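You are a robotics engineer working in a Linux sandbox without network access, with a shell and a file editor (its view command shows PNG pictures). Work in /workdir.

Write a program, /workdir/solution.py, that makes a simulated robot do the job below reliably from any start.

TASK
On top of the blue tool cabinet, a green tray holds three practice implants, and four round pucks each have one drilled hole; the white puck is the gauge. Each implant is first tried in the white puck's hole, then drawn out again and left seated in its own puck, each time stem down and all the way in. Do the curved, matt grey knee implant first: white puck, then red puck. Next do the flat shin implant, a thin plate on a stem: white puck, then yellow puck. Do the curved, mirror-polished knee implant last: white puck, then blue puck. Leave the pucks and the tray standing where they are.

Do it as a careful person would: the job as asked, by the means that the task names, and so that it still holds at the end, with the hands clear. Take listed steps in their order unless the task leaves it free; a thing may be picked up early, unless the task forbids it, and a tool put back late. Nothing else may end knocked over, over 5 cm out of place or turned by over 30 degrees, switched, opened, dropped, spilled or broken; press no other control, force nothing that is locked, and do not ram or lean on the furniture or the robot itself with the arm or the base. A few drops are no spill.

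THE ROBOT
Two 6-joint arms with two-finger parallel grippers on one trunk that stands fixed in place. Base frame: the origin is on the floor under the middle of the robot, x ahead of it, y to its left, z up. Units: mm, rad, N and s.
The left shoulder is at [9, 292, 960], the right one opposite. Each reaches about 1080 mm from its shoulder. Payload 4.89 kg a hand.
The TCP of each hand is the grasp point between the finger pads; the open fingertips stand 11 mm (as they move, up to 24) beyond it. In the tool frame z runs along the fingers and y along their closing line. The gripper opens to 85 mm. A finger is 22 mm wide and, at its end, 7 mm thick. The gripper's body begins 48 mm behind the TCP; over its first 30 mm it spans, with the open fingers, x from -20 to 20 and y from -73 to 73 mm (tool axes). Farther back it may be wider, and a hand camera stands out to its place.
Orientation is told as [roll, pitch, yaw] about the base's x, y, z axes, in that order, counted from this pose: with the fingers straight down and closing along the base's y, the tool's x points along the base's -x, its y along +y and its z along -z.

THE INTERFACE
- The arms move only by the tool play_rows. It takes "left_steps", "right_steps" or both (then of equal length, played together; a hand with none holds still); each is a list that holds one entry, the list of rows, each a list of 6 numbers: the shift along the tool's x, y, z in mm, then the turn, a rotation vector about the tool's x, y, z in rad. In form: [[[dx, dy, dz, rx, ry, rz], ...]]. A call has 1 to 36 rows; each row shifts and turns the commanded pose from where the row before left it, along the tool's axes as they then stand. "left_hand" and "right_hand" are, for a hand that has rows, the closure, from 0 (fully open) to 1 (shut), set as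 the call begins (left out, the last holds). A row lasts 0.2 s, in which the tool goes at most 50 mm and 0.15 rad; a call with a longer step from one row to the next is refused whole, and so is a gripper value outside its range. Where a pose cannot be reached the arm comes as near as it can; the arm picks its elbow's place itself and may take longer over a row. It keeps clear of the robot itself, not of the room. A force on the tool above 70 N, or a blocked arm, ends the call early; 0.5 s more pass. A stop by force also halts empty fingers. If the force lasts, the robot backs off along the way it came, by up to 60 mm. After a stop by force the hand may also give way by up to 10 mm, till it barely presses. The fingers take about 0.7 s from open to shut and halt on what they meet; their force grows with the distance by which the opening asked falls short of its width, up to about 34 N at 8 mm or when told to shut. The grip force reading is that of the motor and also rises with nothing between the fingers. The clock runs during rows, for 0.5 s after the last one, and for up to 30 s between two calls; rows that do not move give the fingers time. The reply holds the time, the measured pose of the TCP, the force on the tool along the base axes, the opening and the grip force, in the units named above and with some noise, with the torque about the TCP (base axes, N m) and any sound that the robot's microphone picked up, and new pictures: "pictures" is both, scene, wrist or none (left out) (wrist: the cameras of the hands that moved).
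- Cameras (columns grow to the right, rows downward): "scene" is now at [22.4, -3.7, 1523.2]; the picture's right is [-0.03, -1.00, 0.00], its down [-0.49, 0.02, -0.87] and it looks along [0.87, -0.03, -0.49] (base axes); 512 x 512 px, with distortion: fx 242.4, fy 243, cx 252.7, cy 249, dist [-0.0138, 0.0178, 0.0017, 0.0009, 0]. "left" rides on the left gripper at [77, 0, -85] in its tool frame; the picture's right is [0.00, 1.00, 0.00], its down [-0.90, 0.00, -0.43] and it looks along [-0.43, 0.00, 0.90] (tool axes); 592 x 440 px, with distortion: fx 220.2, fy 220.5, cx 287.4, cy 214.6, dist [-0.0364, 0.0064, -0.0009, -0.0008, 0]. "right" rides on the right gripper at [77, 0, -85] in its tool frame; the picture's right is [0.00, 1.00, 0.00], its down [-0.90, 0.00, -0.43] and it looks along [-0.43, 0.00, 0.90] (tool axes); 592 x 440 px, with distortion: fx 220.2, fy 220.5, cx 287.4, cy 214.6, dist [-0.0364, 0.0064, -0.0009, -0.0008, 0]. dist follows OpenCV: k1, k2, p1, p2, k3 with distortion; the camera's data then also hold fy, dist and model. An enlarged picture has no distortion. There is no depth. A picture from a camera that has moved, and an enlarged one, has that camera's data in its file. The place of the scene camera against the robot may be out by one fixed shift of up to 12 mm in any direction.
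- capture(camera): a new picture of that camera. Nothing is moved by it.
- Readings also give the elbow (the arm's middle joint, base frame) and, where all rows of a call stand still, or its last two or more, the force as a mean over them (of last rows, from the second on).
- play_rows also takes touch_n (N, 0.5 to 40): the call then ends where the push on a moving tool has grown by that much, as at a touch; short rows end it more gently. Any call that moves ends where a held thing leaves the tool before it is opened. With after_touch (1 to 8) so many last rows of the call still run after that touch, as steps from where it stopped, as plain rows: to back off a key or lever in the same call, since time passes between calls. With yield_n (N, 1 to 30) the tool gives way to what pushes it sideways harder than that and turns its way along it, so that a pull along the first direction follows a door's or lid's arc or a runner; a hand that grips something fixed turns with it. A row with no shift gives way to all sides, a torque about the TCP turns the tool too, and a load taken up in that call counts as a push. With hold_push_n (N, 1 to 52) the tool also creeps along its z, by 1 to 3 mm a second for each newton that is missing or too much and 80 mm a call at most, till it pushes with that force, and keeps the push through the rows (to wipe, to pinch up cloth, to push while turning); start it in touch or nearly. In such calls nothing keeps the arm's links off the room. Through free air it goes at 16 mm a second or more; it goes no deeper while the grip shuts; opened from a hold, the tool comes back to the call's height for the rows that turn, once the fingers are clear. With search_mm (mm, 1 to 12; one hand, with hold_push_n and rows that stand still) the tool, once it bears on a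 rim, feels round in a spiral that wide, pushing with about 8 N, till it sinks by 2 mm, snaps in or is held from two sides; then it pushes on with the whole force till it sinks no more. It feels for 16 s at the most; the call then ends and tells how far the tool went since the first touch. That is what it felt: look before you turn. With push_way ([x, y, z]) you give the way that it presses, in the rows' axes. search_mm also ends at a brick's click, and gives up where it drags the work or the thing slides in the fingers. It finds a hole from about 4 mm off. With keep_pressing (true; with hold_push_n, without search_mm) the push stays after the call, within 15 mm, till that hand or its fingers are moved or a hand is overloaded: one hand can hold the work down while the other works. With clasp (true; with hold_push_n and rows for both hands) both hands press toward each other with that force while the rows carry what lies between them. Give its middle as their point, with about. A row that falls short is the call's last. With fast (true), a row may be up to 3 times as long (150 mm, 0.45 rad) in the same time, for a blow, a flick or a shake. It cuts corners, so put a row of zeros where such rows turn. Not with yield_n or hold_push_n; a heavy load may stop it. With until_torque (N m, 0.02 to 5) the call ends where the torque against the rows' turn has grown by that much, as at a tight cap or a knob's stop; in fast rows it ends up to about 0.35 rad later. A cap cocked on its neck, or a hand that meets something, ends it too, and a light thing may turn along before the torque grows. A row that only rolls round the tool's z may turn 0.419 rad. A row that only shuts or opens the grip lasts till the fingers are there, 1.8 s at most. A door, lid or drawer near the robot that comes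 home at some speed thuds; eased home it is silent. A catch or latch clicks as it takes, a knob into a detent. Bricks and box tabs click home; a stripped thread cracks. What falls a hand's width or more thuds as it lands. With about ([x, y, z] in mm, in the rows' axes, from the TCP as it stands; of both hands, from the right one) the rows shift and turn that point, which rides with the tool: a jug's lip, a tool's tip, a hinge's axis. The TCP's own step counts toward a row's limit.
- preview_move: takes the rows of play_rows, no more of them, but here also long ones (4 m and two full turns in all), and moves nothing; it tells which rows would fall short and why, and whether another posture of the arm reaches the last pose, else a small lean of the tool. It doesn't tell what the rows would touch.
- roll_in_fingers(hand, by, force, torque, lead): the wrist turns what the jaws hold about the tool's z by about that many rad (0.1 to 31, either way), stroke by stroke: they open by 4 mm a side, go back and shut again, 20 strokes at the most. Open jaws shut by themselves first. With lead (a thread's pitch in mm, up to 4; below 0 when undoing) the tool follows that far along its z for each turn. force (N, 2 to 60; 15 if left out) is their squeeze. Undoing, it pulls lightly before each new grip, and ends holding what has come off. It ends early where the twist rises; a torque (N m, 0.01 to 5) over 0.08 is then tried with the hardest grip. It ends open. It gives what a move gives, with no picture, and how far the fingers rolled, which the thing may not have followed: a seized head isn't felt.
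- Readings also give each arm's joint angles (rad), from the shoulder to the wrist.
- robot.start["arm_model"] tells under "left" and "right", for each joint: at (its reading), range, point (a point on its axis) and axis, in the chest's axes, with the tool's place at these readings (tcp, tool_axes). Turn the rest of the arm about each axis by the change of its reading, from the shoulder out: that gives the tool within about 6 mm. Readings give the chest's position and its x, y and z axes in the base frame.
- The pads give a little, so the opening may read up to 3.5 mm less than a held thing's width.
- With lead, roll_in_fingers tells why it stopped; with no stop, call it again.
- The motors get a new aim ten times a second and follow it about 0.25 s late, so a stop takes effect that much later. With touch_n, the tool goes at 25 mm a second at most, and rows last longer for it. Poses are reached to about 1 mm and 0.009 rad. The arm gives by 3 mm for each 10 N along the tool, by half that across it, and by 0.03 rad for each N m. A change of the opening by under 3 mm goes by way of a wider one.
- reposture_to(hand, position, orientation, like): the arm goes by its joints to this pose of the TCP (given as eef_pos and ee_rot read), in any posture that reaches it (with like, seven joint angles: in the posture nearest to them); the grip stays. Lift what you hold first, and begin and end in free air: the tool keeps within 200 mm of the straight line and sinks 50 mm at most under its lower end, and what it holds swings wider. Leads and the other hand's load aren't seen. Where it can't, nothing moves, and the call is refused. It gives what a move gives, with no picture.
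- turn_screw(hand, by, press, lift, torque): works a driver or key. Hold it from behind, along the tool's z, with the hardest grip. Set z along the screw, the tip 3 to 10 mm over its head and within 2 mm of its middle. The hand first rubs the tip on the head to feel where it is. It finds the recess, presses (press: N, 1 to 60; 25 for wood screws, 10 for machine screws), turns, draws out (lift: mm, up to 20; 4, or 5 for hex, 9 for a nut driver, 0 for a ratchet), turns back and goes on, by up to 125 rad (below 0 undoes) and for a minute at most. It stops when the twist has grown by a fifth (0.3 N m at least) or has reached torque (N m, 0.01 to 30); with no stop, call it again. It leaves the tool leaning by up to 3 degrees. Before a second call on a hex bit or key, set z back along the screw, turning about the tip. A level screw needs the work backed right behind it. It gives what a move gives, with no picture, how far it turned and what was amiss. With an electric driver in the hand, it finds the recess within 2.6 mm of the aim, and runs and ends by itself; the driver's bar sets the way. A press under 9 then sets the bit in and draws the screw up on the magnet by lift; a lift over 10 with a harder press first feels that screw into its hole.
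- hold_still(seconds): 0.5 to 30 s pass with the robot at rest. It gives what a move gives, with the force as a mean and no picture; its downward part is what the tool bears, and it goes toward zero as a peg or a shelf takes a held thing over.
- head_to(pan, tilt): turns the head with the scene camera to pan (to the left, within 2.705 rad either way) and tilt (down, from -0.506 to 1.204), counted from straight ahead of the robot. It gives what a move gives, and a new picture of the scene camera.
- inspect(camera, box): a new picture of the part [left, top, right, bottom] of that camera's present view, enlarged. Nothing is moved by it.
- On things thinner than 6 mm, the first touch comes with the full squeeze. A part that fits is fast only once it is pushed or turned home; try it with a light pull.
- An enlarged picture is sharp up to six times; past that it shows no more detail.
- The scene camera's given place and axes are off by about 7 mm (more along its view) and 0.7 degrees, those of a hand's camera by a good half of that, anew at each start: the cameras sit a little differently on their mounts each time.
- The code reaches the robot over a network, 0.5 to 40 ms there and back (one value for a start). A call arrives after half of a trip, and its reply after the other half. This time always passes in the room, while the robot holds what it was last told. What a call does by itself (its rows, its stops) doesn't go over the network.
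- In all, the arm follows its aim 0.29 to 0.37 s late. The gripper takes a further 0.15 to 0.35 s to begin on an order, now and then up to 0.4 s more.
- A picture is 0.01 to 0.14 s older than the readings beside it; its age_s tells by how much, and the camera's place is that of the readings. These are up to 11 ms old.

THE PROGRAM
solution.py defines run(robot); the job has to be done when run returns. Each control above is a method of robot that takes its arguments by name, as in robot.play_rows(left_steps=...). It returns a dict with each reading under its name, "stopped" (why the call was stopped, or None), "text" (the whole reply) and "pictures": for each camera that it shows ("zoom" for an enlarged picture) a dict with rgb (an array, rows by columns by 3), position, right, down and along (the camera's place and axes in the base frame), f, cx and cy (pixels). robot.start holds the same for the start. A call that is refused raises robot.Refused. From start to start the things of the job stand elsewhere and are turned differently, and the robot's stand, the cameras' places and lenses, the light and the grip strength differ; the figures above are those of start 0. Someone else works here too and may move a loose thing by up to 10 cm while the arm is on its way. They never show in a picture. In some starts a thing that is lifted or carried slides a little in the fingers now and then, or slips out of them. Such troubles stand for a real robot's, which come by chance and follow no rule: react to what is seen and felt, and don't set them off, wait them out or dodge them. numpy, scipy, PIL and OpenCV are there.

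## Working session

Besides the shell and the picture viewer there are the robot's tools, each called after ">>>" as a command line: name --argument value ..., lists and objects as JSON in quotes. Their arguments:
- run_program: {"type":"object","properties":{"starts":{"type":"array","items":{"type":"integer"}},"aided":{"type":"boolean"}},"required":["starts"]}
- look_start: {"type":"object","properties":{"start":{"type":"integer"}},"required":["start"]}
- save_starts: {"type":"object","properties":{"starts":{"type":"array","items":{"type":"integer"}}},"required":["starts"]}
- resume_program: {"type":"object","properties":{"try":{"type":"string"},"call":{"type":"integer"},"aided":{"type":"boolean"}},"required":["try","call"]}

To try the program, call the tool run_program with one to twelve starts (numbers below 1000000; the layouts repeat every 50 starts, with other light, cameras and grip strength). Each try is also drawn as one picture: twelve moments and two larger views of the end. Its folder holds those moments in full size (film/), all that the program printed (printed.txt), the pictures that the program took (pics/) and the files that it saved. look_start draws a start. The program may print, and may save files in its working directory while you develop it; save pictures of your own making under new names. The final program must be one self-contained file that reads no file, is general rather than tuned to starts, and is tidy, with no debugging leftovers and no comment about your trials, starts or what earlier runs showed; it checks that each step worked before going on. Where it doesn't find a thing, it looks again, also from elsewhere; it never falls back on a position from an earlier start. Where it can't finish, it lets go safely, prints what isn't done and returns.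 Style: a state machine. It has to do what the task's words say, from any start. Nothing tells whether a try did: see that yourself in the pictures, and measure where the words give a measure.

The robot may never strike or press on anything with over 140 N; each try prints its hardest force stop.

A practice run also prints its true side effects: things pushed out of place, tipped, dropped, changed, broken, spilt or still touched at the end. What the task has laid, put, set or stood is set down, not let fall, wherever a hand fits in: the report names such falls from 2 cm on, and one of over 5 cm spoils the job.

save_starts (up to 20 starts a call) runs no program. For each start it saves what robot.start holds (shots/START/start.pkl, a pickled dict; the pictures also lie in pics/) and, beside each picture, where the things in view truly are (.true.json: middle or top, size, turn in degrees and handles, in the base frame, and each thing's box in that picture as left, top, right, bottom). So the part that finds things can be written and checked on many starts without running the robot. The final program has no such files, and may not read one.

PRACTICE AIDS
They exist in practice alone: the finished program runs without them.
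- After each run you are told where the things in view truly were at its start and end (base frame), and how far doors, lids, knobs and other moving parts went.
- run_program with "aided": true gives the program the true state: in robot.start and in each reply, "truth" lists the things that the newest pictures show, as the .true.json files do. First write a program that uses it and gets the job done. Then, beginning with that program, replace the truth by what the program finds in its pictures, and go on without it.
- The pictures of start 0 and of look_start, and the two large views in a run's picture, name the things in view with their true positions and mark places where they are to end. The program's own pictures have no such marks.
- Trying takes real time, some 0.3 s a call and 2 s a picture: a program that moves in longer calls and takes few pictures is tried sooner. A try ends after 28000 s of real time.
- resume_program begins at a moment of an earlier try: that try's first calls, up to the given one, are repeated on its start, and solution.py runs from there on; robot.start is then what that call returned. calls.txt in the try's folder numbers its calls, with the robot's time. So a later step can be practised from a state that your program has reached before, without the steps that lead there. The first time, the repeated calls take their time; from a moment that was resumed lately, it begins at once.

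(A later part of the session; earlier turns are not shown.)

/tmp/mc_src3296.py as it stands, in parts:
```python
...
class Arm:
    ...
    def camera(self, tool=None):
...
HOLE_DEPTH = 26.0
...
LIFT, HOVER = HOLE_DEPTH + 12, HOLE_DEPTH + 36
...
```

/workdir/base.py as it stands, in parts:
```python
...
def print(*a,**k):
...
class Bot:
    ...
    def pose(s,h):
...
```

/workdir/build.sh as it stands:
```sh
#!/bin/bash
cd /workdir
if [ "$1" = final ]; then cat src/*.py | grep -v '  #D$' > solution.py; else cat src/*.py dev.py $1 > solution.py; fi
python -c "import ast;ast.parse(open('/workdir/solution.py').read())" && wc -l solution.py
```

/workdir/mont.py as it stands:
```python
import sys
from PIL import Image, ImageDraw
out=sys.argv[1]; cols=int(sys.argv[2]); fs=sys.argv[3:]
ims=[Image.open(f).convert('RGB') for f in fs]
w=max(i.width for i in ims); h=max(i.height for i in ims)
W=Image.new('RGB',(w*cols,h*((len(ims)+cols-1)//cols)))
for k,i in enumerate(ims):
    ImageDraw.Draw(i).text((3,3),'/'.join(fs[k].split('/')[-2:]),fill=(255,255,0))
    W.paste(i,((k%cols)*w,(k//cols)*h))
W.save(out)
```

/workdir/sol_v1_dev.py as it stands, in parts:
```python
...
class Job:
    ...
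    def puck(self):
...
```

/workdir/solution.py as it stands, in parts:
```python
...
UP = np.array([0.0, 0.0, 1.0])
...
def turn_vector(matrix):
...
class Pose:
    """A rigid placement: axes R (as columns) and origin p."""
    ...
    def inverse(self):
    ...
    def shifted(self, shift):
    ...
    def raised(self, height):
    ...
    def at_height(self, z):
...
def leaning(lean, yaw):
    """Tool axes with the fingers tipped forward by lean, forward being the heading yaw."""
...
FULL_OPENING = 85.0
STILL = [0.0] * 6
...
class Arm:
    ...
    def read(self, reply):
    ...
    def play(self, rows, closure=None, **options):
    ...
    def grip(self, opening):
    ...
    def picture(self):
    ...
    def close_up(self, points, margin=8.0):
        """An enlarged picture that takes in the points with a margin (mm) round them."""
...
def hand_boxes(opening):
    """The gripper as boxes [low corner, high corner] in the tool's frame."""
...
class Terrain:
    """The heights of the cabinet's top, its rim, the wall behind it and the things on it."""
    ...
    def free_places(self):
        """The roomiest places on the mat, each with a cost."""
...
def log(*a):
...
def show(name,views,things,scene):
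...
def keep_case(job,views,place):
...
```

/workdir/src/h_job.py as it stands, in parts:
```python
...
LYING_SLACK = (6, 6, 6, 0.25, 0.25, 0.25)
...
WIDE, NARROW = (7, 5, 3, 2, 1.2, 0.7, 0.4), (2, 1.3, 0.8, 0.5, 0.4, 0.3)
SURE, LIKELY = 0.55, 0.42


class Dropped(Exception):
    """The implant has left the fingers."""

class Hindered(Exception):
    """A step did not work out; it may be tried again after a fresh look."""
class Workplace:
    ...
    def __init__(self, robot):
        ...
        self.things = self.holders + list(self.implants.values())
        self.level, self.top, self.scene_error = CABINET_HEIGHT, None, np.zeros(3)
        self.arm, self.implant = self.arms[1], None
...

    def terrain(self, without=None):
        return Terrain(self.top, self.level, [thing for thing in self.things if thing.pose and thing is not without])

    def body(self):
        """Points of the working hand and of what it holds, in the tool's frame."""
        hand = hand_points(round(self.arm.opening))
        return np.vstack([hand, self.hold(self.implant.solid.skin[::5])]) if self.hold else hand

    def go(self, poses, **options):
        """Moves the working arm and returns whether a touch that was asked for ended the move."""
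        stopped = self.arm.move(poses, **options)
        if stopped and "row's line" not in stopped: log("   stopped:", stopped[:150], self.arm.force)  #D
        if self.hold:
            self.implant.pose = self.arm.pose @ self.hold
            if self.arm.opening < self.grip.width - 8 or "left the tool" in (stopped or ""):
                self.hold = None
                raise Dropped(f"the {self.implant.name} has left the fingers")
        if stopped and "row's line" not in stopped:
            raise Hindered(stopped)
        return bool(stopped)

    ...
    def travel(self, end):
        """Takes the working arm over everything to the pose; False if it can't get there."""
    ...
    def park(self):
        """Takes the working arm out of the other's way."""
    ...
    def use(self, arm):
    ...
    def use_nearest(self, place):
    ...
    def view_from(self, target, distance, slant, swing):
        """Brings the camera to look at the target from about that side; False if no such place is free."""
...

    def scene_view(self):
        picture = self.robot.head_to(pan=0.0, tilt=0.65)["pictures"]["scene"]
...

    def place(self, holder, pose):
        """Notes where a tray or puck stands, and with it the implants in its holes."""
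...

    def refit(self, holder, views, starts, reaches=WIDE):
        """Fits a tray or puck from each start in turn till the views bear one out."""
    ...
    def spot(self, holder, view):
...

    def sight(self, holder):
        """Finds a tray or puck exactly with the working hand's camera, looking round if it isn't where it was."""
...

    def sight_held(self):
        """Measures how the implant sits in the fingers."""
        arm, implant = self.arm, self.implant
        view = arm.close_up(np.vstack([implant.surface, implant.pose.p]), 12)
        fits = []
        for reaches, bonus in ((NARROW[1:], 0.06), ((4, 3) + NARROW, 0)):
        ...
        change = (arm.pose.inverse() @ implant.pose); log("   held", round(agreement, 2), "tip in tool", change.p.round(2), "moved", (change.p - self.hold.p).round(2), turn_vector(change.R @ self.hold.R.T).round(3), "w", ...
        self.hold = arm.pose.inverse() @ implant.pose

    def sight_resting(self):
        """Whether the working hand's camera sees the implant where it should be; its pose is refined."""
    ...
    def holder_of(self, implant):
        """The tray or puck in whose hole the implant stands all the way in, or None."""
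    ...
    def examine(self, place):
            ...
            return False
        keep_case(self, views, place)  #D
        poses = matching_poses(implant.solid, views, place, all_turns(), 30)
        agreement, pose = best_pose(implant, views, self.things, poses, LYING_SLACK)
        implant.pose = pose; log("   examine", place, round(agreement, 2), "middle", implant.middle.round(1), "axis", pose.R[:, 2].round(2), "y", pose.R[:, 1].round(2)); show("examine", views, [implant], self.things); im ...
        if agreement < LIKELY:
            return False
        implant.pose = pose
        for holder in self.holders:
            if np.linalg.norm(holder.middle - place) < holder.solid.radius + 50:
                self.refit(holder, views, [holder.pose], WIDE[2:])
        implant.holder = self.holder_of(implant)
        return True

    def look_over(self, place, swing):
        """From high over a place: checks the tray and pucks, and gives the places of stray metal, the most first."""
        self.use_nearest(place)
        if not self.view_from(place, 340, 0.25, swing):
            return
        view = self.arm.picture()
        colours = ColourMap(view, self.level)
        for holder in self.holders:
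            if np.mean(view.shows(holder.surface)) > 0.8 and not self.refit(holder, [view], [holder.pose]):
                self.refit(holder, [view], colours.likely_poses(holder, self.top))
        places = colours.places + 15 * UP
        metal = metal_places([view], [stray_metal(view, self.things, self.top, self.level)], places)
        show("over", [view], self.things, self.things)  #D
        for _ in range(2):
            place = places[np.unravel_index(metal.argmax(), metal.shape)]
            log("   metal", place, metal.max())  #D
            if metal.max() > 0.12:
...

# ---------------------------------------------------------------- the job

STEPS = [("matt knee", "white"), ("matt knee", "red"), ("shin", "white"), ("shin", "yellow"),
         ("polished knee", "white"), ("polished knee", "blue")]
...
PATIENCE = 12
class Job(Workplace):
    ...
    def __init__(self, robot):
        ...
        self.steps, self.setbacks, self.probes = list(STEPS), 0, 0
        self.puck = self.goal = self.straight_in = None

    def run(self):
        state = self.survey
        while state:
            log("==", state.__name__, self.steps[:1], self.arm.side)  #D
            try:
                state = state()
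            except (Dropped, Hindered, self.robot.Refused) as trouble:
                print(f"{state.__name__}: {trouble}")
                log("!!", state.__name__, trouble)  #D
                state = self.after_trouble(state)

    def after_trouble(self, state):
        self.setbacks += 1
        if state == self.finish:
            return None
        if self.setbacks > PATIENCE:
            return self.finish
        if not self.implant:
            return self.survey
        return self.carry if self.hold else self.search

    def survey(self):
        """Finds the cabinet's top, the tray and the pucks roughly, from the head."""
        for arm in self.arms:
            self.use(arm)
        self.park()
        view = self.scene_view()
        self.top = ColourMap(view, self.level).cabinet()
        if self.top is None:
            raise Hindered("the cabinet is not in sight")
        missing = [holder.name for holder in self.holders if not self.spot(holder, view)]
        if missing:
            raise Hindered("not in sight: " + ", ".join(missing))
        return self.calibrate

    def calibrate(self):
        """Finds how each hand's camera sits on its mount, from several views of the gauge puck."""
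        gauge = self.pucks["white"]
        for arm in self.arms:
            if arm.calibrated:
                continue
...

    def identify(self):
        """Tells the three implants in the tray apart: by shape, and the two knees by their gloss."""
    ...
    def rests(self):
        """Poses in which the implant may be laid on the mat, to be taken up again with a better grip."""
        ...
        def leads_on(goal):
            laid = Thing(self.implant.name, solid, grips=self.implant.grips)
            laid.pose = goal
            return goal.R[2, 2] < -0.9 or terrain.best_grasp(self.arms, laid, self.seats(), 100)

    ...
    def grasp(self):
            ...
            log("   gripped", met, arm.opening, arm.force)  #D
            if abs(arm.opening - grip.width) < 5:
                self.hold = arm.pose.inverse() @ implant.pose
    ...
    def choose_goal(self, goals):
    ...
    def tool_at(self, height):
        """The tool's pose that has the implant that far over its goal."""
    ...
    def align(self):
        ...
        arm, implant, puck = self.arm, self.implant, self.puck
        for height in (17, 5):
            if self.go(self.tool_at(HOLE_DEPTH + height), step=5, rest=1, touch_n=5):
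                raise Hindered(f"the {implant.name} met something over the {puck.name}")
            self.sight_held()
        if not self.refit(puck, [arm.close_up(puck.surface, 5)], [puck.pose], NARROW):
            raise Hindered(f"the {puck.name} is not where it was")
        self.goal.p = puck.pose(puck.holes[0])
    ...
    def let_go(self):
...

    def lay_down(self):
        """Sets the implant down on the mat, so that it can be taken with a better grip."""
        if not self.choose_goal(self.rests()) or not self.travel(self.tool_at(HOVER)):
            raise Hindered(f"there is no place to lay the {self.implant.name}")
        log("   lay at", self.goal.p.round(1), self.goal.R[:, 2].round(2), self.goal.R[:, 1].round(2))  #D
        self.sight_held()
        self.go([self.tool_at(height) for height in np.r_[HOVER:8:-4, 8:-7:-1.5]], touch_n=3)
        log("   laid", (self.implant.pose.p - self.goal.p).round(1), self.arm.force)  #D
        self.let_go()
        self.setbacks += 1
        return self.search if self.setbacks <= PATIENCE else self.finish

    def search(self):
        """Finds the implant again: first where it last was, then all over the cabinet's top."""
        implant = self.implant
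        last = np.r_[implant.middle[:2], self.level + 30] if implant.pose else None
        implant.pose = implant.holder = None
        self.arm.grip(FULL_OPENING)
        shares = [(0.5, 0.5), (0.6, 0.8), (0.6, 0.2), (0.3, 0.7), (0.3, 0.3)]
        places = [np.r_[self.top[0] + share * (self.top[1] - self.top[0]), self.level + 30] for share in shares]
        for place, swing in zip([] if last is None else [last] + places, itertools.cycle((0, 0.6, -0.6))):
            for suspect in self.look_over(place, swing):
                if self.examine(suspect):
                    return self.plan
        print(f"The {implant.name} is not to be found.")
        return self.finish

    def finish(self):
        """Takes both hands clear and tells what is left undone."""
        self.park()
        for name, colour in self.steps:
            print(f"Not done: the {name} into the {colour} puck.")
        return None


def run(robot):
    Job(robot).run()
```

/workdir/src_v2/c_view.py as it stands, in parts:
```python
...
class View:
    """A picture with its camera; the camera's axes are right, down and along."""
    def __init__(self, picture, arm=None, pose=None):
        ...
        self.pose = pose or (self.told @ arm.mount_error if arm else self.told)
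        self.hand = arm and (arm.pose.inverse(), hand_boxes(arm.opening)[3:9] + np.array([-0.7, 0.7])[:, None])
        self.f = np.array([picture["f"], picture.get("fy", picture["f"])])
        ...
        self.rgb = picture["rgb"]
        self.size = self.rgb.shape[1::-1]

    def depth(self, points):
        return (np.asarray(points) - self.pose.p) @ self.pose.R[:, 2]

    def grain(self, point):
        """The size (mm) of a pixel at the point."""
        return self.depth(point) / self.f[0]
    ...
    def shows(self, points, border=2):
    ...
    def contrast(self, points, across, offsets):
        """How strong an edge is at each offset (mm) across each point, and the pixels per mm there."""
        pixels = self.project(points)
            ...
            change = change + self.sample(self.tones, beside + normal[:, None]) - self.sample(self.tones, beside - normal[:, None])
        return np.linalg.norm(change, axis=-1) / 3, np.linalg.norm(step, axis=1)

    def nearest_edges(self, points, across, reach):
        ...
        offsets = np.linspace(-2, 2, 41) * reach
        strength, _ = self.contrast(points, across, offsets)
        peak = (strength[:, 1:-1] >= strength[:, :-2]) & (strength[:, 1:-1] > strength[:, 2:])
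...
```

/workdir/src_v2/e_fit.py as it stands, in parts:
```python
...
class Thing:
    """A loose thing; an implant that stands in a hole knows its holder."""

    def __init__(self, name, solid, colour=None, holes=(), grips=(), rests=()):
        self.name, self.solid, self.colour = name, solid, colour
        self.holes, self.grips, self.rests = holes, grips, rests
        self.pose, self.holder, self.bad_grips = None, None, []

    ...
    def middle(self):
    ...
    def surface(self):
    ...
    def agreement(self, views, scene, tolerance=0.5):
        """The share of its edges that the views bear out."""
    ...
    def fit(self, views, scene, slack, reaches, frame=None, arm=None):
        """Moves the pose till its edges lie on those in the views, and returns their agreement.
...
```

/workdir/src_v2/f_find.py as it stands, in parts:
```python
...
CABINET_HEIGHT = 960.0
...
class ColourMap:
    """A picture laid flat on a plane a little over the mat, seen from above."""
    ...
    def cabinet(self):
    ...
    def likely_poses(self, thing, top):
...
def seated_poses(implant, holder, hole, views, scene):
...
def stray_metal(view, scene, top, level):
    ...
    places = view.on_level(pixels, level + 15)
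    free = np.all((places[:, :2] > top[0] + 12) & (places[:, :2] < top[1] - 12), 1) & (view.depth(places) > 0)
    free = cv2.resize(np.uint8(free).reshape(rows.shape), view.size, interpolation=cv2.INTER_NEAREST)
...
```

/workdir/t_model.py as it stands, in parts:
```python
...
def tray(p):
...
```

```bash
cd /workdir; grep -h "inserted" runs/011_start[26]/log.txt | cut -c1-150; grep -c . runs/011_start6/log.txt; grep -v "steer" runs/011_start6/log.txt | sed -n 18,60p | cut -c1-170
```

```text
   inserted True [ 1.18 -0.69 26.21] [ 0.   0.  -2.3] [-0.007  0.007  0.003] <28>
   inserted True [-0.35 -0.1   0.34] [-0.4  0.1 -2.6] [-0.007  0.008  0.003]
   inserted True [0.01 0.63 0.17] [-0.5 -0.4 -2.4] [-0.002 -0.006 -0.002]
   inserted True [ 0.58 -0.33 -0.38] [-0.6 -0.9  0.6] [-0.003  0.001  0.003]
   inserted True [-0.03 -0.58 25.31] [0.4 0.1 0.8] [ 0.001 -0.003  0.003] <56>
   inserted True [ 0.54 -0.19 -0.14] [0.3 0.8 0.7] [ 0.    -0.001  0.005]
   inserted True [ 0.34  0.35 -0.04] [ 0.4 -0.8 -1.9] [-0.005  0.005  0.003]
   inserted True [-0.31 -0.2   0.01] [-0.9 -0.5 -2.8] [-0.002 -0.005  0.002]
   inserted True [-0.13  0.09  0.25] [-0.3  0.4 -2.5] [-0.005  0.003  0.003]
   inserted True [-0.66  1.02 26.06] [ 0.1 -0.5 -2.4] [ 0.003 -0.002 -0.005] <36>
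   inserted True [ 0.09 -0.24  0.36] [ 0.2 -0.5 -1.2] [ 0.004 -0.002 -0.006]
   inserted True [-0.04 -0.45 -0.29] [-0.4  0.1  1.1] [-0.     0.001 -0.003]
   inserted True [ 0.19  0.04 -0.65] [ 0.6 -0.1  1.1] [ 0.004 -0.001 -0.003]
   inserted True [ 0.13 -0.52  0.19] [-0.3  0.4 -2.3] [-0.001  0.002  0.002]
   inserted True [-0.3   0.27  0.01] [-0.3 -0.2 -2.7] [-0.002 -0.001  0.001]
202
   glitter 0.010608284 0.06412914
    [('tray', array([ 569.5, -116.1,  961. ])), ('white puck', array([549.2, 163.9, 960.7])), ('red puck', array([ 801.4, -126.4,  960.4])), ('yellow puck', array([785.6,
== plan [('matt knee', 'white')] right   [call 27 t 51 cpu 22]
   plan right [ 0.6  0.  71.3] [ 0.43  0.   -0.9 ] 60 84 0.0
== approach [('matt knee', 'white')] right   [call 27 t 51 cpu 25]
   seated 0.72 [ 526.99 -201.28  968.56] moved [0.13 0.17 0.1 ] [ 0.003 -0.003 -0.001] <21>
== grasp [('matt knee', 'white')] right   [call 30 t 70 cpu 26]
   at grasp err [-0.37  0.84 -0.01] [-0.004  0.003 -0.001]
   gripped 59.9 [ 0.39 -0.03 -0.05]
== lift [('matt knee', 'white')] right   [call 33 t 77 cpu 26]
   lifted 59.9 [ 0.2  0.2 -3.1]
   held 0.81 tip in tool [30.75 -0.   64.23] moved [-0.28  0.46 -0.12] [ 0.001 -0.009 -0.001] w 59.9 <22>
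== carry [('matt knee', 'white')] right   [call 35 t 79 cpu 26]
   refit white puck [549.19 163.88 960.72] 0.85 <23>
   held 0.83 tip in tool [31.09  0.63 64.14] moved [ 0.34  0.63 -0.09] [-0.003  0.001 -0.002] w 59.9 <24>
== align [('matt knee', 'white')] right   [call 38 t 84 cpu 27]
   held 0.83 tip in tool [30.59  0.9  64.57] moved [-0.49  0.28  0.43] [ 0.001 -0.005 -0.   ] w 59.9 <25>
   held 0.83 tip in tool [30.75  0.94 64.36] moved [ 0.15  0.04 -0.21] [ 0.     0.003 -0.   ] w 59.9 <26>
   refit white puck [549.27 164.06 960.43] 0.88 <27>
== insert [('matt knee', 'white')] right   [call 43 t 88 cpu 27]
   stopped: stopped in row 20 (right hand): the force on the tool changed by as much as was asked; the commanded pose now lies on the row's line, as far along as  [-0.3  
   inserted True [-0.13  0.09  0.25] [-0.3  0.4 -2.5] [-0.005  0.003  0.003]
== release [('matt knee', 'white')] right   [call 49 t 98 cpu 27]
   seated 0.81 [548.97 163.71 980.88] moved [-0.18 -0.44  0.2 ] [-0.027  0.038 -0.003] <28>
== plan [('matt knee', 'red')] right   [call 52 t 101 cpu 28]
   plan right [ 0.6  0.  71.3] [ 0.43  0.   -0.9 ] 60 84 0.0
== approach [('matt knee', 'red')] right   [call 52 t 101 cpu 30]
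   seated 0.84 [548.81 163.57 980.94] moved [-0.15 -0.14  0.06] [-0.003  0.004  0.001] <29>
== grasp [('matt knee', 'red')] right   [call 55 t 107 cpu 30]
   at grasp err [-0.88 -0.37 -0.33] [ 0.003  0.001 -0.002]
   gripped 60.1 [0.22 0.04 0.11]
== lift [('matt knee', 'red')] right   [call 57 t 113 cpu 30]
   lifted 60.1 [-1.  -0.4 -2.8]
   held 0.83 tip in tool [30.86 -0.5  63.91] moved [-0.63  0.63  0.04] [ 0.008 -0.011 -0.012] w 60.1 <30>
== carry [('matt knee', 'red')] right   [call 59 t 115 cpu 31]
   refit red puck [ 802.47 -124.27  960.42] 0.88 <31>
   held 0.86 tip in tool [31.05 -1.02 64.16] moved [ 0.2  -0.52  0.25] [ 0.    -0.002  0.   ] w 60.1 <32>
== align [('matt knee', 'red')] right   [call 62 t 119 cpu 31]
   held 0.85 tip in tool [30.98 -0.61 64.09] moved [-0.07  0.41 -0.06] [-0.    -0.002  0.   ] w 60.1 <33>
   held 0.85 tip in tool [30.83 -0.79 64.14] moved [-0.15 -0.19  0.05] [0.001 0.002 0.001] w 60.1 <34>
   refit red puck [ 802.51 -123.91  960.57] 0.88 <35>
== insert [('matt knee', 'red')] right   [call 67 t 123 cpu 32]
   stopped: stopped in row 6 (right hand): the force on the tool changed by as much as was asked; the commanded pose now lies on the row's line, as far along as t [ 0.1 -
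```

```bash
cd /workdir; python - <<'E'
p='/workdir/src/h_job.py'; s=open(p).read()
def rep(a,b,new):
    global s
    i=s.index(a); j=s.index(b,i); s=s[:i]+new+s[j:]
s=s.replace("SURE, LIKELY = 0.55, 0.42\n","""SURE, LIKELY = 0.55, 0.42
EMPTY = 1.5
# Places on the cabinet's top to look over, as shares of its depth and width, and the side to look from.
LOOKOUTS = [(0.6, 0.5, 0), (0.7, 0.2, 0.5), (0.7, 0.8, -0.5), (0.35, 0.25, -0.6), (0.35, 0.75, 0.6)]
""")
s=s.replace("self.level, self.top, self.scene_error = CABINET_HEIGHT, None, np.zeros(3)","self.level, self.top = CABINET_HEIGHT, None")
rep("    def terrain(","    def body(",'''    def terrain(self, without=None):
        things = [thing for thing in self.things if thing.pose and thing is not without]
        if self.tray.pose and not self.implant:
            things += [Thing("implant", self.implants["matt knee"].solid, pose=self.tray.pose.shifted(self.tray.pose.R @ hole))
                       for hole in self.tray.holes]
        return Terrain(self.top, self.level, things)

''')
rep("        if self.hold:\n            self.implant.pose = self.arm.pose","        if stopped and \"row's line\" not in stopped:\n            raise",'''        if self.hold:
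            self.implant.pose = self.arm.pose @ self.hold
            if "left the tool" in (stopped or ""):
                self.arm.play([STILL] * 6)
            if self.arm.opening < EMPTY:
                self.hold = None
                raise Dropped(f"the {self.implant.name} has left the fingers")
''')
rep("    def scene_view(","    def place(","")
rep("    def sight(self, holder)","    def sight_held",'''    def take_stock(self, view, measure_top=False):
        """Notes where the view shows the tray and the pucks, and returns those that it shows."""
        colours, found = ColourMap(view, self.level), []
        top = colours.cabinet() if measure_top else None
        self.top = self.top if top is None else top
        for holder in self.holders if self.top is not None else ():
            starts = [holder.pose] if holder.pose else []
            if not starts or np.mean(view.shows(holder.surface)) > 0.7:
                if self.refit(holder, [view], itertools.chain(colours.likely_poses(holder, self.top), starts)):
                    found.append(holder)
        return found

    def lookouts(self):
        return [(np.r_[self.top[0] + (depth, width) * (self.top[1] - self.top[0]), self.level + 30], swing)
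                for depth, width, swing in LOOKOUTS]

    def look_over(self, place, swing):
        """A picture from high over the place, or None."""
        if not self.hold:
            self.use_nearest(place)
        return self.arm.picture() if self.view_from(place, 340, 0.25, swing) else None

    def sight(self, holder):
        """Finds a tray or puck exactly with the working hand's camera, looking round if it isn't where it was."""
        def close():
            return self.refit(holder, [self.arm.close_up(holder.surface, 12)], [holder.pose.at_height(self.level)])

        if close() or (self.spot(holder, self.arm.picture()) and close()):
            return
        for distance, slant, swing in ((300, 0.5, 0), (300, 0.7, 0.8), (300, 0.7, -0.8)):
            if self.view_from(holder.middle, distance, slant, swing) and self.spot(holder, self.arm.picture()) and close():
                return
        raise Hindered(f"the {holder.name} is not in sight")

''')
s=s.replace('''        """Measures how the implant sits in the fingers."""''','''        """Measures how the implant sits in the fingers; False if the picture doesn't tell."""''')
s=s.replace('''        self.hold = arm.pose.inverse() @ implant.pose

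    def sight_resting''','''        if agreement > LIKELY:
            self.hold = arm.pose.inverse() @ implant.pose
        implant.pose = arm.pose @ self.hold
        return agreement > LIKELY

    def sight_resting''')
rep("        keep_case(self, views, place)","\n\n# ---------------------------------------------------------------- the job",'''        keep_case(self, views, place)  #D
        near = [holder for holder in self.holders if np.linalg.norm(holder.middle - place) < holder.solid.radius + 50]
        for holder in near:
            self.refit(holder, views, [holder.pose], WIDE[2:])
        fits = [best_pose(implant, views, self.things, matching_poses(implant.solid, views, place, all_turns(), 30), LYING_SLACK)]
        fits += [seated_poses(implant, holder, hole, views, self.things) for holder in near for hole in holder.holes
                 if np.linalg.norm((holder.pose(hole) - place)[:2]) < 35]
        agreement, implant.pose = max(fits, key=lambda pair: pair[0])
        log("   examine", place, [round(f[0], 2) for f in fits], "middle", implant.middle.round(1), "axis", implant.pose.R[:, 2].round(2), "y", implant.pose.R[:, 1].round(2)); show("examine", views, [implant], self.things)  #D
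        on_top = np.all((implant.middle > np.r_[self.top[0] + 15, self.level]) & (implant.middle[:2] < self.top[1] - 15).all())
        others = [other.middle for other in self.implants.values() if other is not implant]
        if agreement > LIKELY and on_top and np.linalg.norm(others - implant.middle, axis=1).min() > 25:
            implant.holder = self.holder_of(implant)
        else:
            implant.pose = None
        return bool(implant.pose)

    def suspects(self, view):
        """The places where the view shows stray metal, the most first."""
        places = ColourMap(view, self.level).places + 15 * UP
        metal = metal_places([view], [stray_metal(view, self.things, self.top, self.level)], places)
        log("   over"); show("over", [view], self.things, self.things)  #D
        for _ in range(2):
            place = places[np.unravel_index(metal.argmax(), metal.shape)]
            log("   metal", place, metal.max())  #D
            if metal.max() > 0.1:
                yield place
            metal[np.linalg.norm(places - place, axis=-1) < 60] = 0
''')
s=s.replace('''        on_top = np.all((implant.middle > np.r_[self.top[0] + 15, self.level]) & (implant.middle[:2] < self.top[1] - 15).all())''','''        on_top = np.all(implant.middle > np.r_[self.top[0] + 15, self.level]) and np.all(implant.middle[:2] < self.top[1] - 15)''')
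rep("    def run(self):","    def identify(",'''    def run(self):
        state = self.survey
        while state:
            log("==", state.__name__, self.steps[:1], self.arm.side)  #D
            try:
                state = state()
            except (Dropped, Hindered, self.robot.Refused) as trouble:
                print(f"{state.__name__}: {trouble}")
                log("!!", state.__name__, trouble)  #D
                state = self.after_trouble(state)
        for name, colour in self.steps:
            print(f"Not done: the {name} into the {colour} puck.")

    def after_trouble(self, state):
        self.setbacks += 1
        if state == self.finish:
            return self.finish if self.setbacks <= PATIENCE + 4 else None
        if self.setbacks > PATIENCE:
            return self.lay_down if self.hold and state != self.lay_down else self.finish
        if not self.implant:
            return self.overview if all(arm.calibrated for arm in self.arms) else self.survey
        if self.hold:
            return self.carry if self.setbacks % 4 else self.lay_down
        return self.search

    def survey(self):
        """Finds the cabinet's top, the tray and the pucks roughly: from the head, else with the hands' cameras."""
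        for arm in self.arms:
            self.use(arm)
        self.park()
        needed = {self.tray, self.pucks["white"]}
        for pan, tilt in ((0.0, 0.65), (0.3, 0.5), (-0.3, 0.8)):
            needed -= set(self.take_stock(View(self.robot.head_to(pan=pan, tilt=tilt)["pictures"]["scene"]), True))
            if not needed:
                return self.calibrate
        for arm in self.arms:
            self.use(arm)
            self.travel(Pose([380, arm.shoulder[1] / 4, self.level + 330], leaning(0, 0)))
            needed -= set(self.take_stock(arm.picture(), True))
            if not needed:
                return self.calibrate
        raise Hindered("not in sight: " + ", ".join(holder.name for holder in needed))

    def calibrate(self):
        """Finds how each hand's camera sits on its mount, from several views of the gauge puck."""
        gauge = self.pucks["white"]
        for arm in self.arms:
            if arm.calibrated:
                continue
            self.use(arm)
            views = []
            for distance, slant, swing in ((270, 0.5, 0), (170, 0.9, -0.9), (170, 0.1, 0), (190, 0.9, 0.9)):
                if self.view_from(gauge.middle, distance, slant, swing):
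                    if not views and gauge not in self.take_stock(arm.picture(), True):
                        raise Hindered("the white puck is not in sight")
                    views.append(arm.close_up(gauge.surface, 16))
            gauge.fit(views, self.things, (15, 15, 10, 0.001, 0.001, 0.001), (7, 5, 4) + WIDE[2:] + NARROW[3:], arm=arm)
            log("   calib", arm.side, gauge.pose.p.round(2), arm.mount_error.p.round(2), np.degrees(turn_vector(arm.mount_error.R)).round(2), [round(gauge.agreement([v], self.things), 2) for v in views], self.top[0]); show("calib", views, [gauge], self.things)  #D
            if len(views) < 3 or min(gauge.agreement([view], self.things) for view in views) < SURE:
                arm.mount_error = Pose()
                raise Hindered("the views of the white puck disagree")
            arm.calibrated, self.level = True, gauge.pose.p[2]
        return self.overview

    def overview(self):
        """Finds the cabinet's top, the tray and all the pucks with the hands' cameras."""
        needed = set(self.holders)
        for count, (place, swing) in enumerate(self.lookouts()):
            view = self.look_over(place, swing)
            needed -= set(self.take_stock(view, count == 0) if view else ())
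            log("   overview", self.top[0], [h.name for h in needed])  #D
            if not needed:
                return self.identify
        names = ", ".join(holder.name for holder in needed)
        for holder in needed:
            holder.pose = None
        raise Hindered("not in sight: " + names)

''')
rep("    def lay_down(","\n\ndef run(robot)",'''    def lay_down(self):
        """Sets the implant down on the mat, so that it can be taken with a better grip."""
        arm, implant = self.arm, self.implant
        if not self.choose_goal(self.rests()) or not self.travel(self.tool_at(HOVER)):
            places = [place for _, place in self.terrain(implant).free_places()]
            if not any(self.travel(arm.aim.shifted((place - implant.middle) * (1, 1, 0))) for place in places):
                raise Hindered(f"there is no place to lay the {implant.name}")
            self.goal = implant.pose
        log("   lay at", self.goal.p.round(1), self.goal.R[:, 2].round(2), self.goal.R[:, 1].round(2))  #D
        self.sight_held()
        self.set_down()
        self.setbacks += 1
        return self.search if self.setbacks <= PATIENCE else self.finish

    def set_down(self):
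        """Lowers the held implant till it touches, and lets go."""
        height = self.implant.surface[:, 2].min() - self.level
        self.go([self.arm.aim.raised(level - height) for level in np.r_[height:8:-4, 8:-9:-1.5]], touch_n=3)
        log("   laid", self.implant.surface[:, 2].min().round(1), self.arm.force)  #D
        self.let_go()

    def search(self):
        """Finds the implant again: first where it last was, then all over the cabinet's top."""
        implant = self.implant
        if implant.pose:
            self.last_place = np.r_[implant.middle[:2], self.level + 30]
        implant.pose = implant.holder = None
        self.arm.grip(FULL_OPENING)
        for count, (place, swing) in enumerate([(self.last_place, 0)] + self.lookouts()):
            view = self.look_over(place, swing)
            if view:
                self.take_stock(view)
                if any(map(self.examine, self.suspects(view))):
                    return self.plan
            if count == 1 and any(map(self.examine, (self.last_place, self.pucks["white"].middle + 25 * UP))):
                return self.plan
        self.setbacks += PATIENCE // 2
        raise Hindered(f"the {implant.name} is not to be found")

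    def finish(self):
        """Lets go of what is still held and takes the hand clear."""
        if self.hold:
            self.set_down()
        self.park()
        return None
''')
s=s.replace("self.puck = self.goal = self.straight_in = None","self.puck = self.goal = self.straight_in = self.last_place = None")
s=s.replace("if abs(arm.opening - grip.width) < 5:","if arm.opening > EMPTY and abs(arm.opening - grip.width) < 5:")
s=s.replace('''                raise Hindered(f"the {implant.name} met something over the {puck.name}")
            self.sight_held()
''','''                raise Hindered(f"the {implant.name} met something over the {puck.name}")
            if not self.sight_held():
                raise Hindered(f"the {implant.name} is not seen in the fingers")
''')
open(p,'w').write(s)

p='/workdir/src/e_fit.py'; s=open(p).read()
s=s.replace("grips=(), rests=()):","grips=(), rests=(), pose=None):").replace("self.pose, self.holder, self.bad_grips = None, None, []","self.pose, self.holder, self.bad_grips = pose, None, []")
open(p,'w').write(s)
p='/workdir/src/h_job.py'; s=open(p).read()
s=s.replace('''            laid = Thing(self.implant.name, solid, grips=self.implant.grips)
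            laid.pose = goal
''','''            laid = Thing(self.implant.name, solid, grips=self.implant.grips, pose=goal)
''')
open(p,'w').write(s)
p='/workdir/src/f_find.py'; s=open(p).read()
s=s.replace("(places[:, :2] > top[0] + 12) & (places[:, :2] < top[1] - 12)","(places[:, :2] > top[0] + 16) & (places[:, :2] < top[1] - 16)")
open(p,'w').write(s)
p='/workdir/src/c_view.py'; s=open(p).read()
s=s.replace("hand_boxes(arm.opening)[3:9] +","hand_boxes(arm.opening)[[0, 3, 4, 5, 6, 7, 8]] +")
open(p,'w').write(s)
E
./build.sh; grep -n "scene_error\|scene_view" solution.py
```

```text
1638 solution.py
```

```bash
cd /workdir; python - <<'E'
p='/workdir/src/c_view.py'; s=open(p).read()
s=s.replace("""        self.size = self.rgb.shape[1::-1]
""","""        self.size = self.rgb.shape[1::-1]
        self.twin = None

    def pair_with(self, earlier):
        \"\"\"Heeds only edges that an earlier picture shows at the same place too: those that ride with the camera.\"\"\"
        earlier.pose, earlier.twin, self.twin = self.pose, None, earlier
""")
s=s.replace('''each point, and the pixels per mm there."""''','''each point."""''')
s=s.replace("""        return np.linalg.norm(change, axis=-1) / 3, np.linalg.norm(step, axis=1)
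""","""        strength = np.linalg.norm(change, axis=-1) / 3
        return np.sqrt(strength * self.twin.contrast(points, across, offsets)) if self.twin else strength
""")
s=s.replace("strength, _ = self.contrast","strength = self.contrast")
open(p,'w').write(s)
p='/workdir/src/h_job.py'; s=open(p).read()
def rep(a,b,new):
    global s
    i=s.index(a); j=s.index(b,i); s=s[:i]+new+s[j:]
rep("    def sight_held(","        fits = []",'''    def held_view(self):
        return self.arm.close_up(np.vstack([self.implant.surface, self.implant.pose.p]), 12)

    def sight_held(self, earlier=None):
        """Measures how the implant sits in the fingers; False if the picture doesn't tell."""
        arm, implant, view = self.arm, self.implant, self.held_view()
        if earlier:
            view.pair_with(earlier)
''')
rep("        for height in (17, 5):","        if not self.refit(puck, [arm",'''        earlier = None
        for height in (19, 6):
            if self.go(self.tool_at(HOLE_DEPTH + height), step=5, rest=1, touch_n=5):
                raise Hindered(f"the {implant.name} met something over the {puck.name}")
            earlier = earlier or self.held_view()
        if not self.sight_held(earlier):
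            raise Hindered(f"the {implant.name} is not seen in the fingers")
''')
open(p,'w').write(s)
E
grep -n "contrast(" src/*.py; ./build.sh e8.py; sed -i 's/^grep .*$/grep "^!!\\|examine\\|plan .*lay down\\|CRASH\\|TROUBLE\\|Error\\|held search" $d\/log.txt | sed "s\/ <[0-9]*> <[0-9]*>$\/\/; s\/  *\/ \/g" | cut -c1-170; done; done/' summ.sh; cat summ.sh
```

```text
src/c_view.py:72:    def contrast(self, points, across, offsets):
src/c_view.py:83:        return np.sqrt(strength * self.twin.contrast(points, across, offsets)) if self.twin else strength
src/c_view.py:88:        strength = self.contrast(points, across, offsets)
1663 solution.py
#!/bin/bash
# summary of runs whose number is given
for n in "$@"; do for d in /workdir/runs/${n}_*; do
echo "## $(basename $d): seated $(grep -c 'is seated' $d/printed.txt) tries $(grep -c inserted $d/log.txt) $(tail -1 $d/log.txt)"
grep "^!!\|examine\|plan .*lay down\|CRASH\|TROUBLE\|Error\|held search" $d/log.txt | sed "s/ <[0-9]*> <[0-9]*>$//; s/  */ /g" | cut -c1-170; done; done
```

>>> run_program --starts '[3,4]'

```text
start 3: the program ran to its end; ended at 412 s after 127 calls; force stops 0; side effects: casting on the floor; picture: runs/013_start3/film.png
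truly, at the start (base frame, mm): matt knee implant middle [578.0, -317.0, 1007.0], turned 90.0 degrees; white puck socket top [600.0, 48.0, 980.0], turned 90.0 degrees; red puck socket top [820.0, -252.0, 980.0], turned 90.0 degrees; flat shin implant middle [664.0, -232.0, 994.0], turned 90.0 degrees; yellow puck socket top [802.0, -69.0, 980.0], turned -122.0 degrees; polished knee implant middle [578.0, -147.0, 1007.0], turned 90.0 degrees; blue puck socket top [757.0, 67.0, 980.0], turned -88.0 degrees; carrier puck middle [600.0, 48.0, 983.0], turned 90.0 degrees; socket tray middle [620.0, -232.0, 977.0], turned 90.0 degrees; carrier puck middle [757.0, 67.0, 983.0], turned -88.0 degrees; top tool cabinet drawer middle [610.0, -50.0, 863.0], slid to 0.0 (shut 0.0, open 375.0); carrier puck middle [820.0, -252.0, 983.0], turned 90.0 degrees
truly, at the end (base frame, mm): white puck socket top [600.0, 48.0, 980.0], turned 90.0 degrees; red puck socket top [820.0, -252.0, 980.0], turned 90.0 degrees; flat shin implant middle [664.0, -232.0, 994.0], turned 90.0 degrees; yellow puck socket top [802.0, -69.0, 980.0], turned -122.0 degrees; polished knee implant middle [578.0, -147.0, 1007.0], turned 90.0 degrees; blue puck socket top [757.0, 67.0, 980.0], turned -88.0 degrees
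truly, parts that move: top tool cabinet drawer slides from 0 (shut) to 375 (open) mm: 0 at the start, 0 to 0 on the way, 0 at the end; second tool cabinet drawer slides from 0 (shut) to 375 (open) mm: 0 at the start, 0 to 0 on the way, 0 at the end; third tool cabinet drawer slides from 0 (shut) to 375 (open) mm: 0 at the start, 0 to 0 on the way, 0 at the end; socket switch turns from -7 (shut) to 7 (open) degrees: -7 at the start, -7 to -7 on the way, -7 at the end; second socket switch turns from -7 (shut) to 7 (open) degrees: 7 at the start, 7 to 7 on the way, 7 at the end
carry: test drop
search: the matt knee is not to be found
search: the matt knee is not to be found
Not done: the matt knee into the white puck.
Not done: the matt knee into the red puck.
Not done: the shin into the white puck.
Not done: the shin into the yellow puck.
Not done: the polished knee into the white puck.
Not done: the polished knee into the blue puck.

start 4: the program ran to its end; ended at 743 s after 352 calls; force stops 0; side effects: none; picture: runs/013_start4/film.png
truly, at the start (base frame, mm): matt knee implant middle [528.0, -317.0, 1007.0], turned 90.0 degrees; white puck socket top [588.0, 39.0, 980.0], turned 101.0 degrees; red puck socket top [739.0, -275.0, 980.0], turned -1.0 degrees; flat shin implant middle [614.0, -232.0, 994.0], turned 90.0 degrees; yellow puck socket top [726.0, -43.0, 980.0], turned 76.0 degrees; polished knee implant middle [528.0, -147.0, 1007.0], turned 90.0 degrees; blue puck socket top [631.0, 178.0, 980.0], turned 10.0 degrees; socket tray middle [570.0, -232.0, 977.0], turned 90.0 degrees; carrier puck middle [588.0, 39.0, 983.0], turned 101.0 degrees; carrier puck middle [739.0, -275.0, 983.0], turned -1.0 degrees; carrier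 puck middle [631.0, 178.0, 983.0], turned 10.0 degrees; big spanner middle [430.0, -640.0, 885.0], turned -178.0 degrees; top tool cabinet drawer middle [560.0, -50.0, 863.0], slid to 0.0 (shut 0.0, open 375.0); carrier puck middle [726.0, -43.0, 983.0], turned 76.0 degrees
truly, at the end (base frame, mm): matt knee implant middle [738.0, -276.0, 1019.0], turned -60.0 degrees; white puck socket top [588.0, 39.0, 980.0], turned 101.0 degrees; red puck socket top [739.0, -275.0, 980.0], turned -1.0 degrees; flat shin implant middle [725.0, -42.0, 1006.0], turned -141.0 degrees; yellow puck socket top [726.0, -43.0, 980.0], turned 76.0 degrees; polished knee implant middle [634.0, 178.0, 1019.0], turned -20.0 degrees; blue puck socket top [633.0, 179.0, 980.0], turned 12.0 degrees; big spanner middle [430.0, -640.0, 885.0], turned -178.0 degrees
truly, parts that move: top tool cabinet drawer slides from 0 (shut) to 375 (open) mm: 0 at the start, 0 to 0 on the way, 0 at the end; second tool cabinet drawer slides from 0 (shut) to 375 (open) mm: 0 at the start, 0 to 0 on the way, 0 at the end; third tool cabinet drawer slides from 0 (shut) to 375 (open) mm: 0 at the start, 0 to 0 on the way, 0 at the end; socket switch turns from -7 (shut) to 7 (open) degrees: -7 at the start, -7 to -7 on the way, -7 at the end; second socket switch turns from -7 (shut) to 7 (open) degrees: 7 at the start, 7 to 7 on the way, 7 at the end
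carry: test drop
The matt knee is seated in the white puck.
The matt knee is seated in the red puck.
approach: the shin is not where it was
carry: test drop
The shin is seated in the white puck.
The shin is seated in the yellow puck.
approach: the polished knee is not where it was
lift: the polished knee has left the fingers
The polished knee is seated in the white puck.
carry: test drop
The polished knee is seated in the blue puck.
```

```bash
cd /workdir; ./summ.sh 013; grep "TEST DROP" runs/013_*/log.txt; grep -h "calib \|overview " runs/013_*/log.txt | cut -c1-170; grep -B3 -A1 "not where it was" runs/013_start4/log.txt | cut -c1-200; python mont.py pics/a.png 3 $(ls runs/013_start3/film/* | sed -n 2,7p)
```

```text
## 013_start3: seated 0 tries 0 == end   [call 127 t 412 cpu 187]
!! carry test drop [call 39 t 101 cpu 37]
 examine [599.07 47.238 990.191] [0.22, 0.09] middle [598.5 36.5 981.9] axis [-0.93 -0.04 0.35] y [-0.31 0.6 -0.74] <46>
 examine [ 600.329 47.091 1008.191] [0.2, 0.09] middle [592.6 49.5 980. ] axis [-0.06 -0.8 0.6 ] y [ 0.21 -0.6 -0.77] <52>
 examine [529. 114. 990.191] [0.13] middle [510.2 108.8 954. ] axis [0.63 0.08 0.77] y [-0. -0.99 0.11] <62>
 examine [541. 54. 990.191] [0.14] middle [575.5 42.7 996.8] axis [-0.71 0.63 -0.31] y [ 0.57 0.26 -0.78] <68>
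!! search the matt knee is not to be found [call 79 t 233 cpu 100]
 examine [599.07 47.238 990.191] [0.21, 0.12] middle [597. 56.3 978.3] axis [-0.97 -0.03 0.25] y [0.18 0.61 0.77] <98>
 examine [ 599.975 49.133 1008.191] [0.17, 0.12] middle [599.9 51. 972.9] axis [0.6 0.31 0.74] y [ 0.78 -0.45 -0.44] <104>
 examine [529. 114. 990.191] [0.15] middle [511.8 108.9 953.8] axis [0.56 0.01 0.83] y [-0. -1. 0.01] <114>
 examine [529. 6. 990.191] [0.16] middle [519.4 18.5 961.7] axis [0.03 0.11 0.99] y [-0.05 -0.99 0.11] <120>
 examine [ 601. -315. 981.191] [0.23, 0.13] middle [ 594.6 -337.5 966.4] axis [0.02 0.23 0.97] y [ 1. -0.01 -0.01] <131>
!! search the matt knee is not to be found [call 126 t 405 cpu 187]
## 013_start4: seated 6 tries 9 == end   [call 352 t 743 cpu 226]
!! carry test drop [call 41 t 101 cpu 38]
 examine [ 571. -180. 1017.033] [0.51] middle [ 557.7 -189.8 989.3] axis [0.26 0.84 0.48] y [ 0.15 0.46 -0.88] <41>
 plan right lay down [ 20.4 -39.2 60.8] [0. 1. 0.] 10 28 1.5 way [ 0.15 0.46 -0.88]
 held search 0.61 0.45
 examine [ 511. 153. 1008.033] [0.59] middle [515.6 133.3 991.4] axis [-0.01 1. 0. ] y [-0. 0. -1.] <50>
 held search 0.61 0.54
!! approach the shin is not where it was [call 126 t 280 cpu 87]
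 examine [ 610. -225. 1017.033] [0.69, 0.68] middle [ 609.3 -223.6 993.6] axis [ 0. -0. 1.] y [0.24 0.97 0. ] <76>
!! carry test drop [call 146 t 334 cpu 109]
 examine [523. 78. 987.033] [0.57] middle [510.2 75. 975.8] axis [0.95 0.14 0.28] y [ 0.15 -0.99 -0.05] <89>
 plan left lay down [ 25.3 -29.4 49.2] [-0.9 0.44 0. ] 5.5 23.5 1.85 way [ 0.31 -0.36 -0.88]
 examine [754. 108. 990.033] [0.6] middle [757.5 99.8 976. ] axis [0.03 0.96 0.28] y [ 1. -0.02 -0.05] <101>
!! approach the polished knee is not where it was [call 249 t 533 cpu 162]
 examine [ 529. -141. 1029.033] [0.61, 0.61] middle [ 523.3 -140.3 1006.1] axis [0.01 0.01 1. ] y [-0.73 0.68 -0. ] <130>
!! lift the polished knee has left the fingers [call 267 t 581 cpu 181]
 examine [ 529. -138. 1029.033] [0.64, 0.62] middle [ 524.3 -137.6 1006.4] axis [0.05 0.08 1. ] y [-0.73 0.68 -0.02] <141>
!! carry test drop [call 319 t 673 cpu 207]
 examine [ 475. 96. 1002.033] [0.65] middle [452. 101.2 991.6] axis [ 0.98 -0.21 0. ] y [ 0. -0. -1.] <161>
runs/013_start3/log.txt:   TEST DROP matt knee 1.0 [ 599.   47. 1041.]
runs/013_start4/log.txt:   TEST DROP matt knee 0.24 [ 540. -228. 1058.]
runs/013_start4/log.txt:   TEST DROP shin 0.93 [ 583.   23. 1058.]
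runs/013_start4/log.txt:   TEST DROP polished knee 0.69 [ 618.  136. 1057.]
   calib left [599.89  48.7  960.43] [ 0.88  2.87 -2.74] [-0.08  0.28  0.05] [0.86, 0.87, 0.85, 0.88] [ 481. -397.] <8> <9> <10> <11>
   calib right [600.59  48.13 960.19] [2.33 1.43 4.38] [-0.01  0.14  0.21] [0.86, 0.88, 0.89, 0.89] [ 484. -400.] <15> <16> <17> <18>
== overview [('matt knee', 'white')] right   [call 22 t 48 cpu 13]
   overview [ 481. -400.] []
   calib left [587.61  40.06 961.58] [1.89 1.87 4.01] [ 0.13 -0.24  0.2 ] [0.84, 0.86, 0.8, 0.84] [ 430. -391.] <9> <10> <11> <12>
   calib right [588.17  39.48 960.03] [ 0.71  4.35 11.28] [ 0.14  0.34 -0.71] [0.83, 0.86, 0.84, 0.83] [ 430. -400.] <16> <17> <18> <19>
== overview [('matt knee', 'white')] right   [call 22 t 48 cpu 13]
   overview [ 427. -403.] ['tray']
   overview [ 427. -403.] []
   plan right direct [ 0.4 -3.  55.2] [-0.    0.43 -0.9 ] 43 67 0 way [ 0.01  0.44 -0.9 ]
== approach [('shin', 'white')] right   [call 123 t 272 cpu 87]
   resting 0.28 [ 614.05 -228.4   969.13] moved [-0.33  2.29  1.17] [0.021 0.017 0.171] <67>
!! approach the shin is not where it was   [call 126 t 280 cpu 87]
== search [('shin', 'white')] right   [call 126 t 280 cpu 87]
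--
   plan right direct [ 0.6  0.  71.3] [ 0.43  0.   -0.9 ] 60 84 0.0 way [ 0.43  0.01 -0.9 ]
== approach [('polished knee', 'white')] right   [call 246 t 527 cpu 161]
   resting 0.23 [ 519.42 -140.17  968.33] moved [-0.61 -0.05  0.27] [ 0.027 -0.011 -0.107] <122>
!! approach the polished knee is not where it was   [call 249 t 533 cpu 162]
== search [('polished knee', 'white')] right   [call 249 t 533 cpu 162]
```

```bash
cd /workdir; ./build.sh; d=runs/013_start4; python mont.py pics/a.png 3 $d/v04[1-6]* $d/v089* $d/v09[23]*; sed -n '/plan right lay down/,/== search/p' $d/log.txt | cut -c1-170 | head -30
```

```text
1650 solution.py
   plan right lay down [ 20.4 -39.2  60.8] [0. 1. 0.] 10 28 1.5 way [ 0.15  0.46 -0.88]
== approach [('matt knee', 'white')] right   [call 50 t 117 cpu 60]
   resting 0.52 [ 547.55 -222.44  971.04] moved [-0.08 -0.12  0.56] [-0.011  0.005  0.001] <44>
== grasp [('matt knee', 'white')] right   [call 53 t 140 cpu 60]
   steer [-0.41 -0.25 -0.22]
   gripped False 10.6 [0.15 0.16 0.  ]
== lift [('matt knee', 'white')] right   [call 55 t 146 cpu 60]
   lifted 10.6 [ 0.3 -0.8 -2.1]
   held search 0.61 0.45
   held 0.61 tip in tool [43.02 48.33 36.36] moved [ 0.48 -0.34 -2.59] [-0.011  0.037  0.014] w 10.6 <45>
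== lay_down [('matt knee', 'white')] right   [call 57 t 148 cpu 62]
   lay at [516.   95.1 989.7] [0. 1. 0.] [ 0.  0. -1.]
   held 0.75 tip in tool [43.35 47.8  36.16] moved [ 0.33 -0.53 -0.2 ] [ 0.002  0.018 -0.005] w 10.6 <46>
   laid 959.4 [ 1.1 -0.7 -3.1]
== search [('matt knee', 'white')] right   [call 62 t 163 cpu 64]
```

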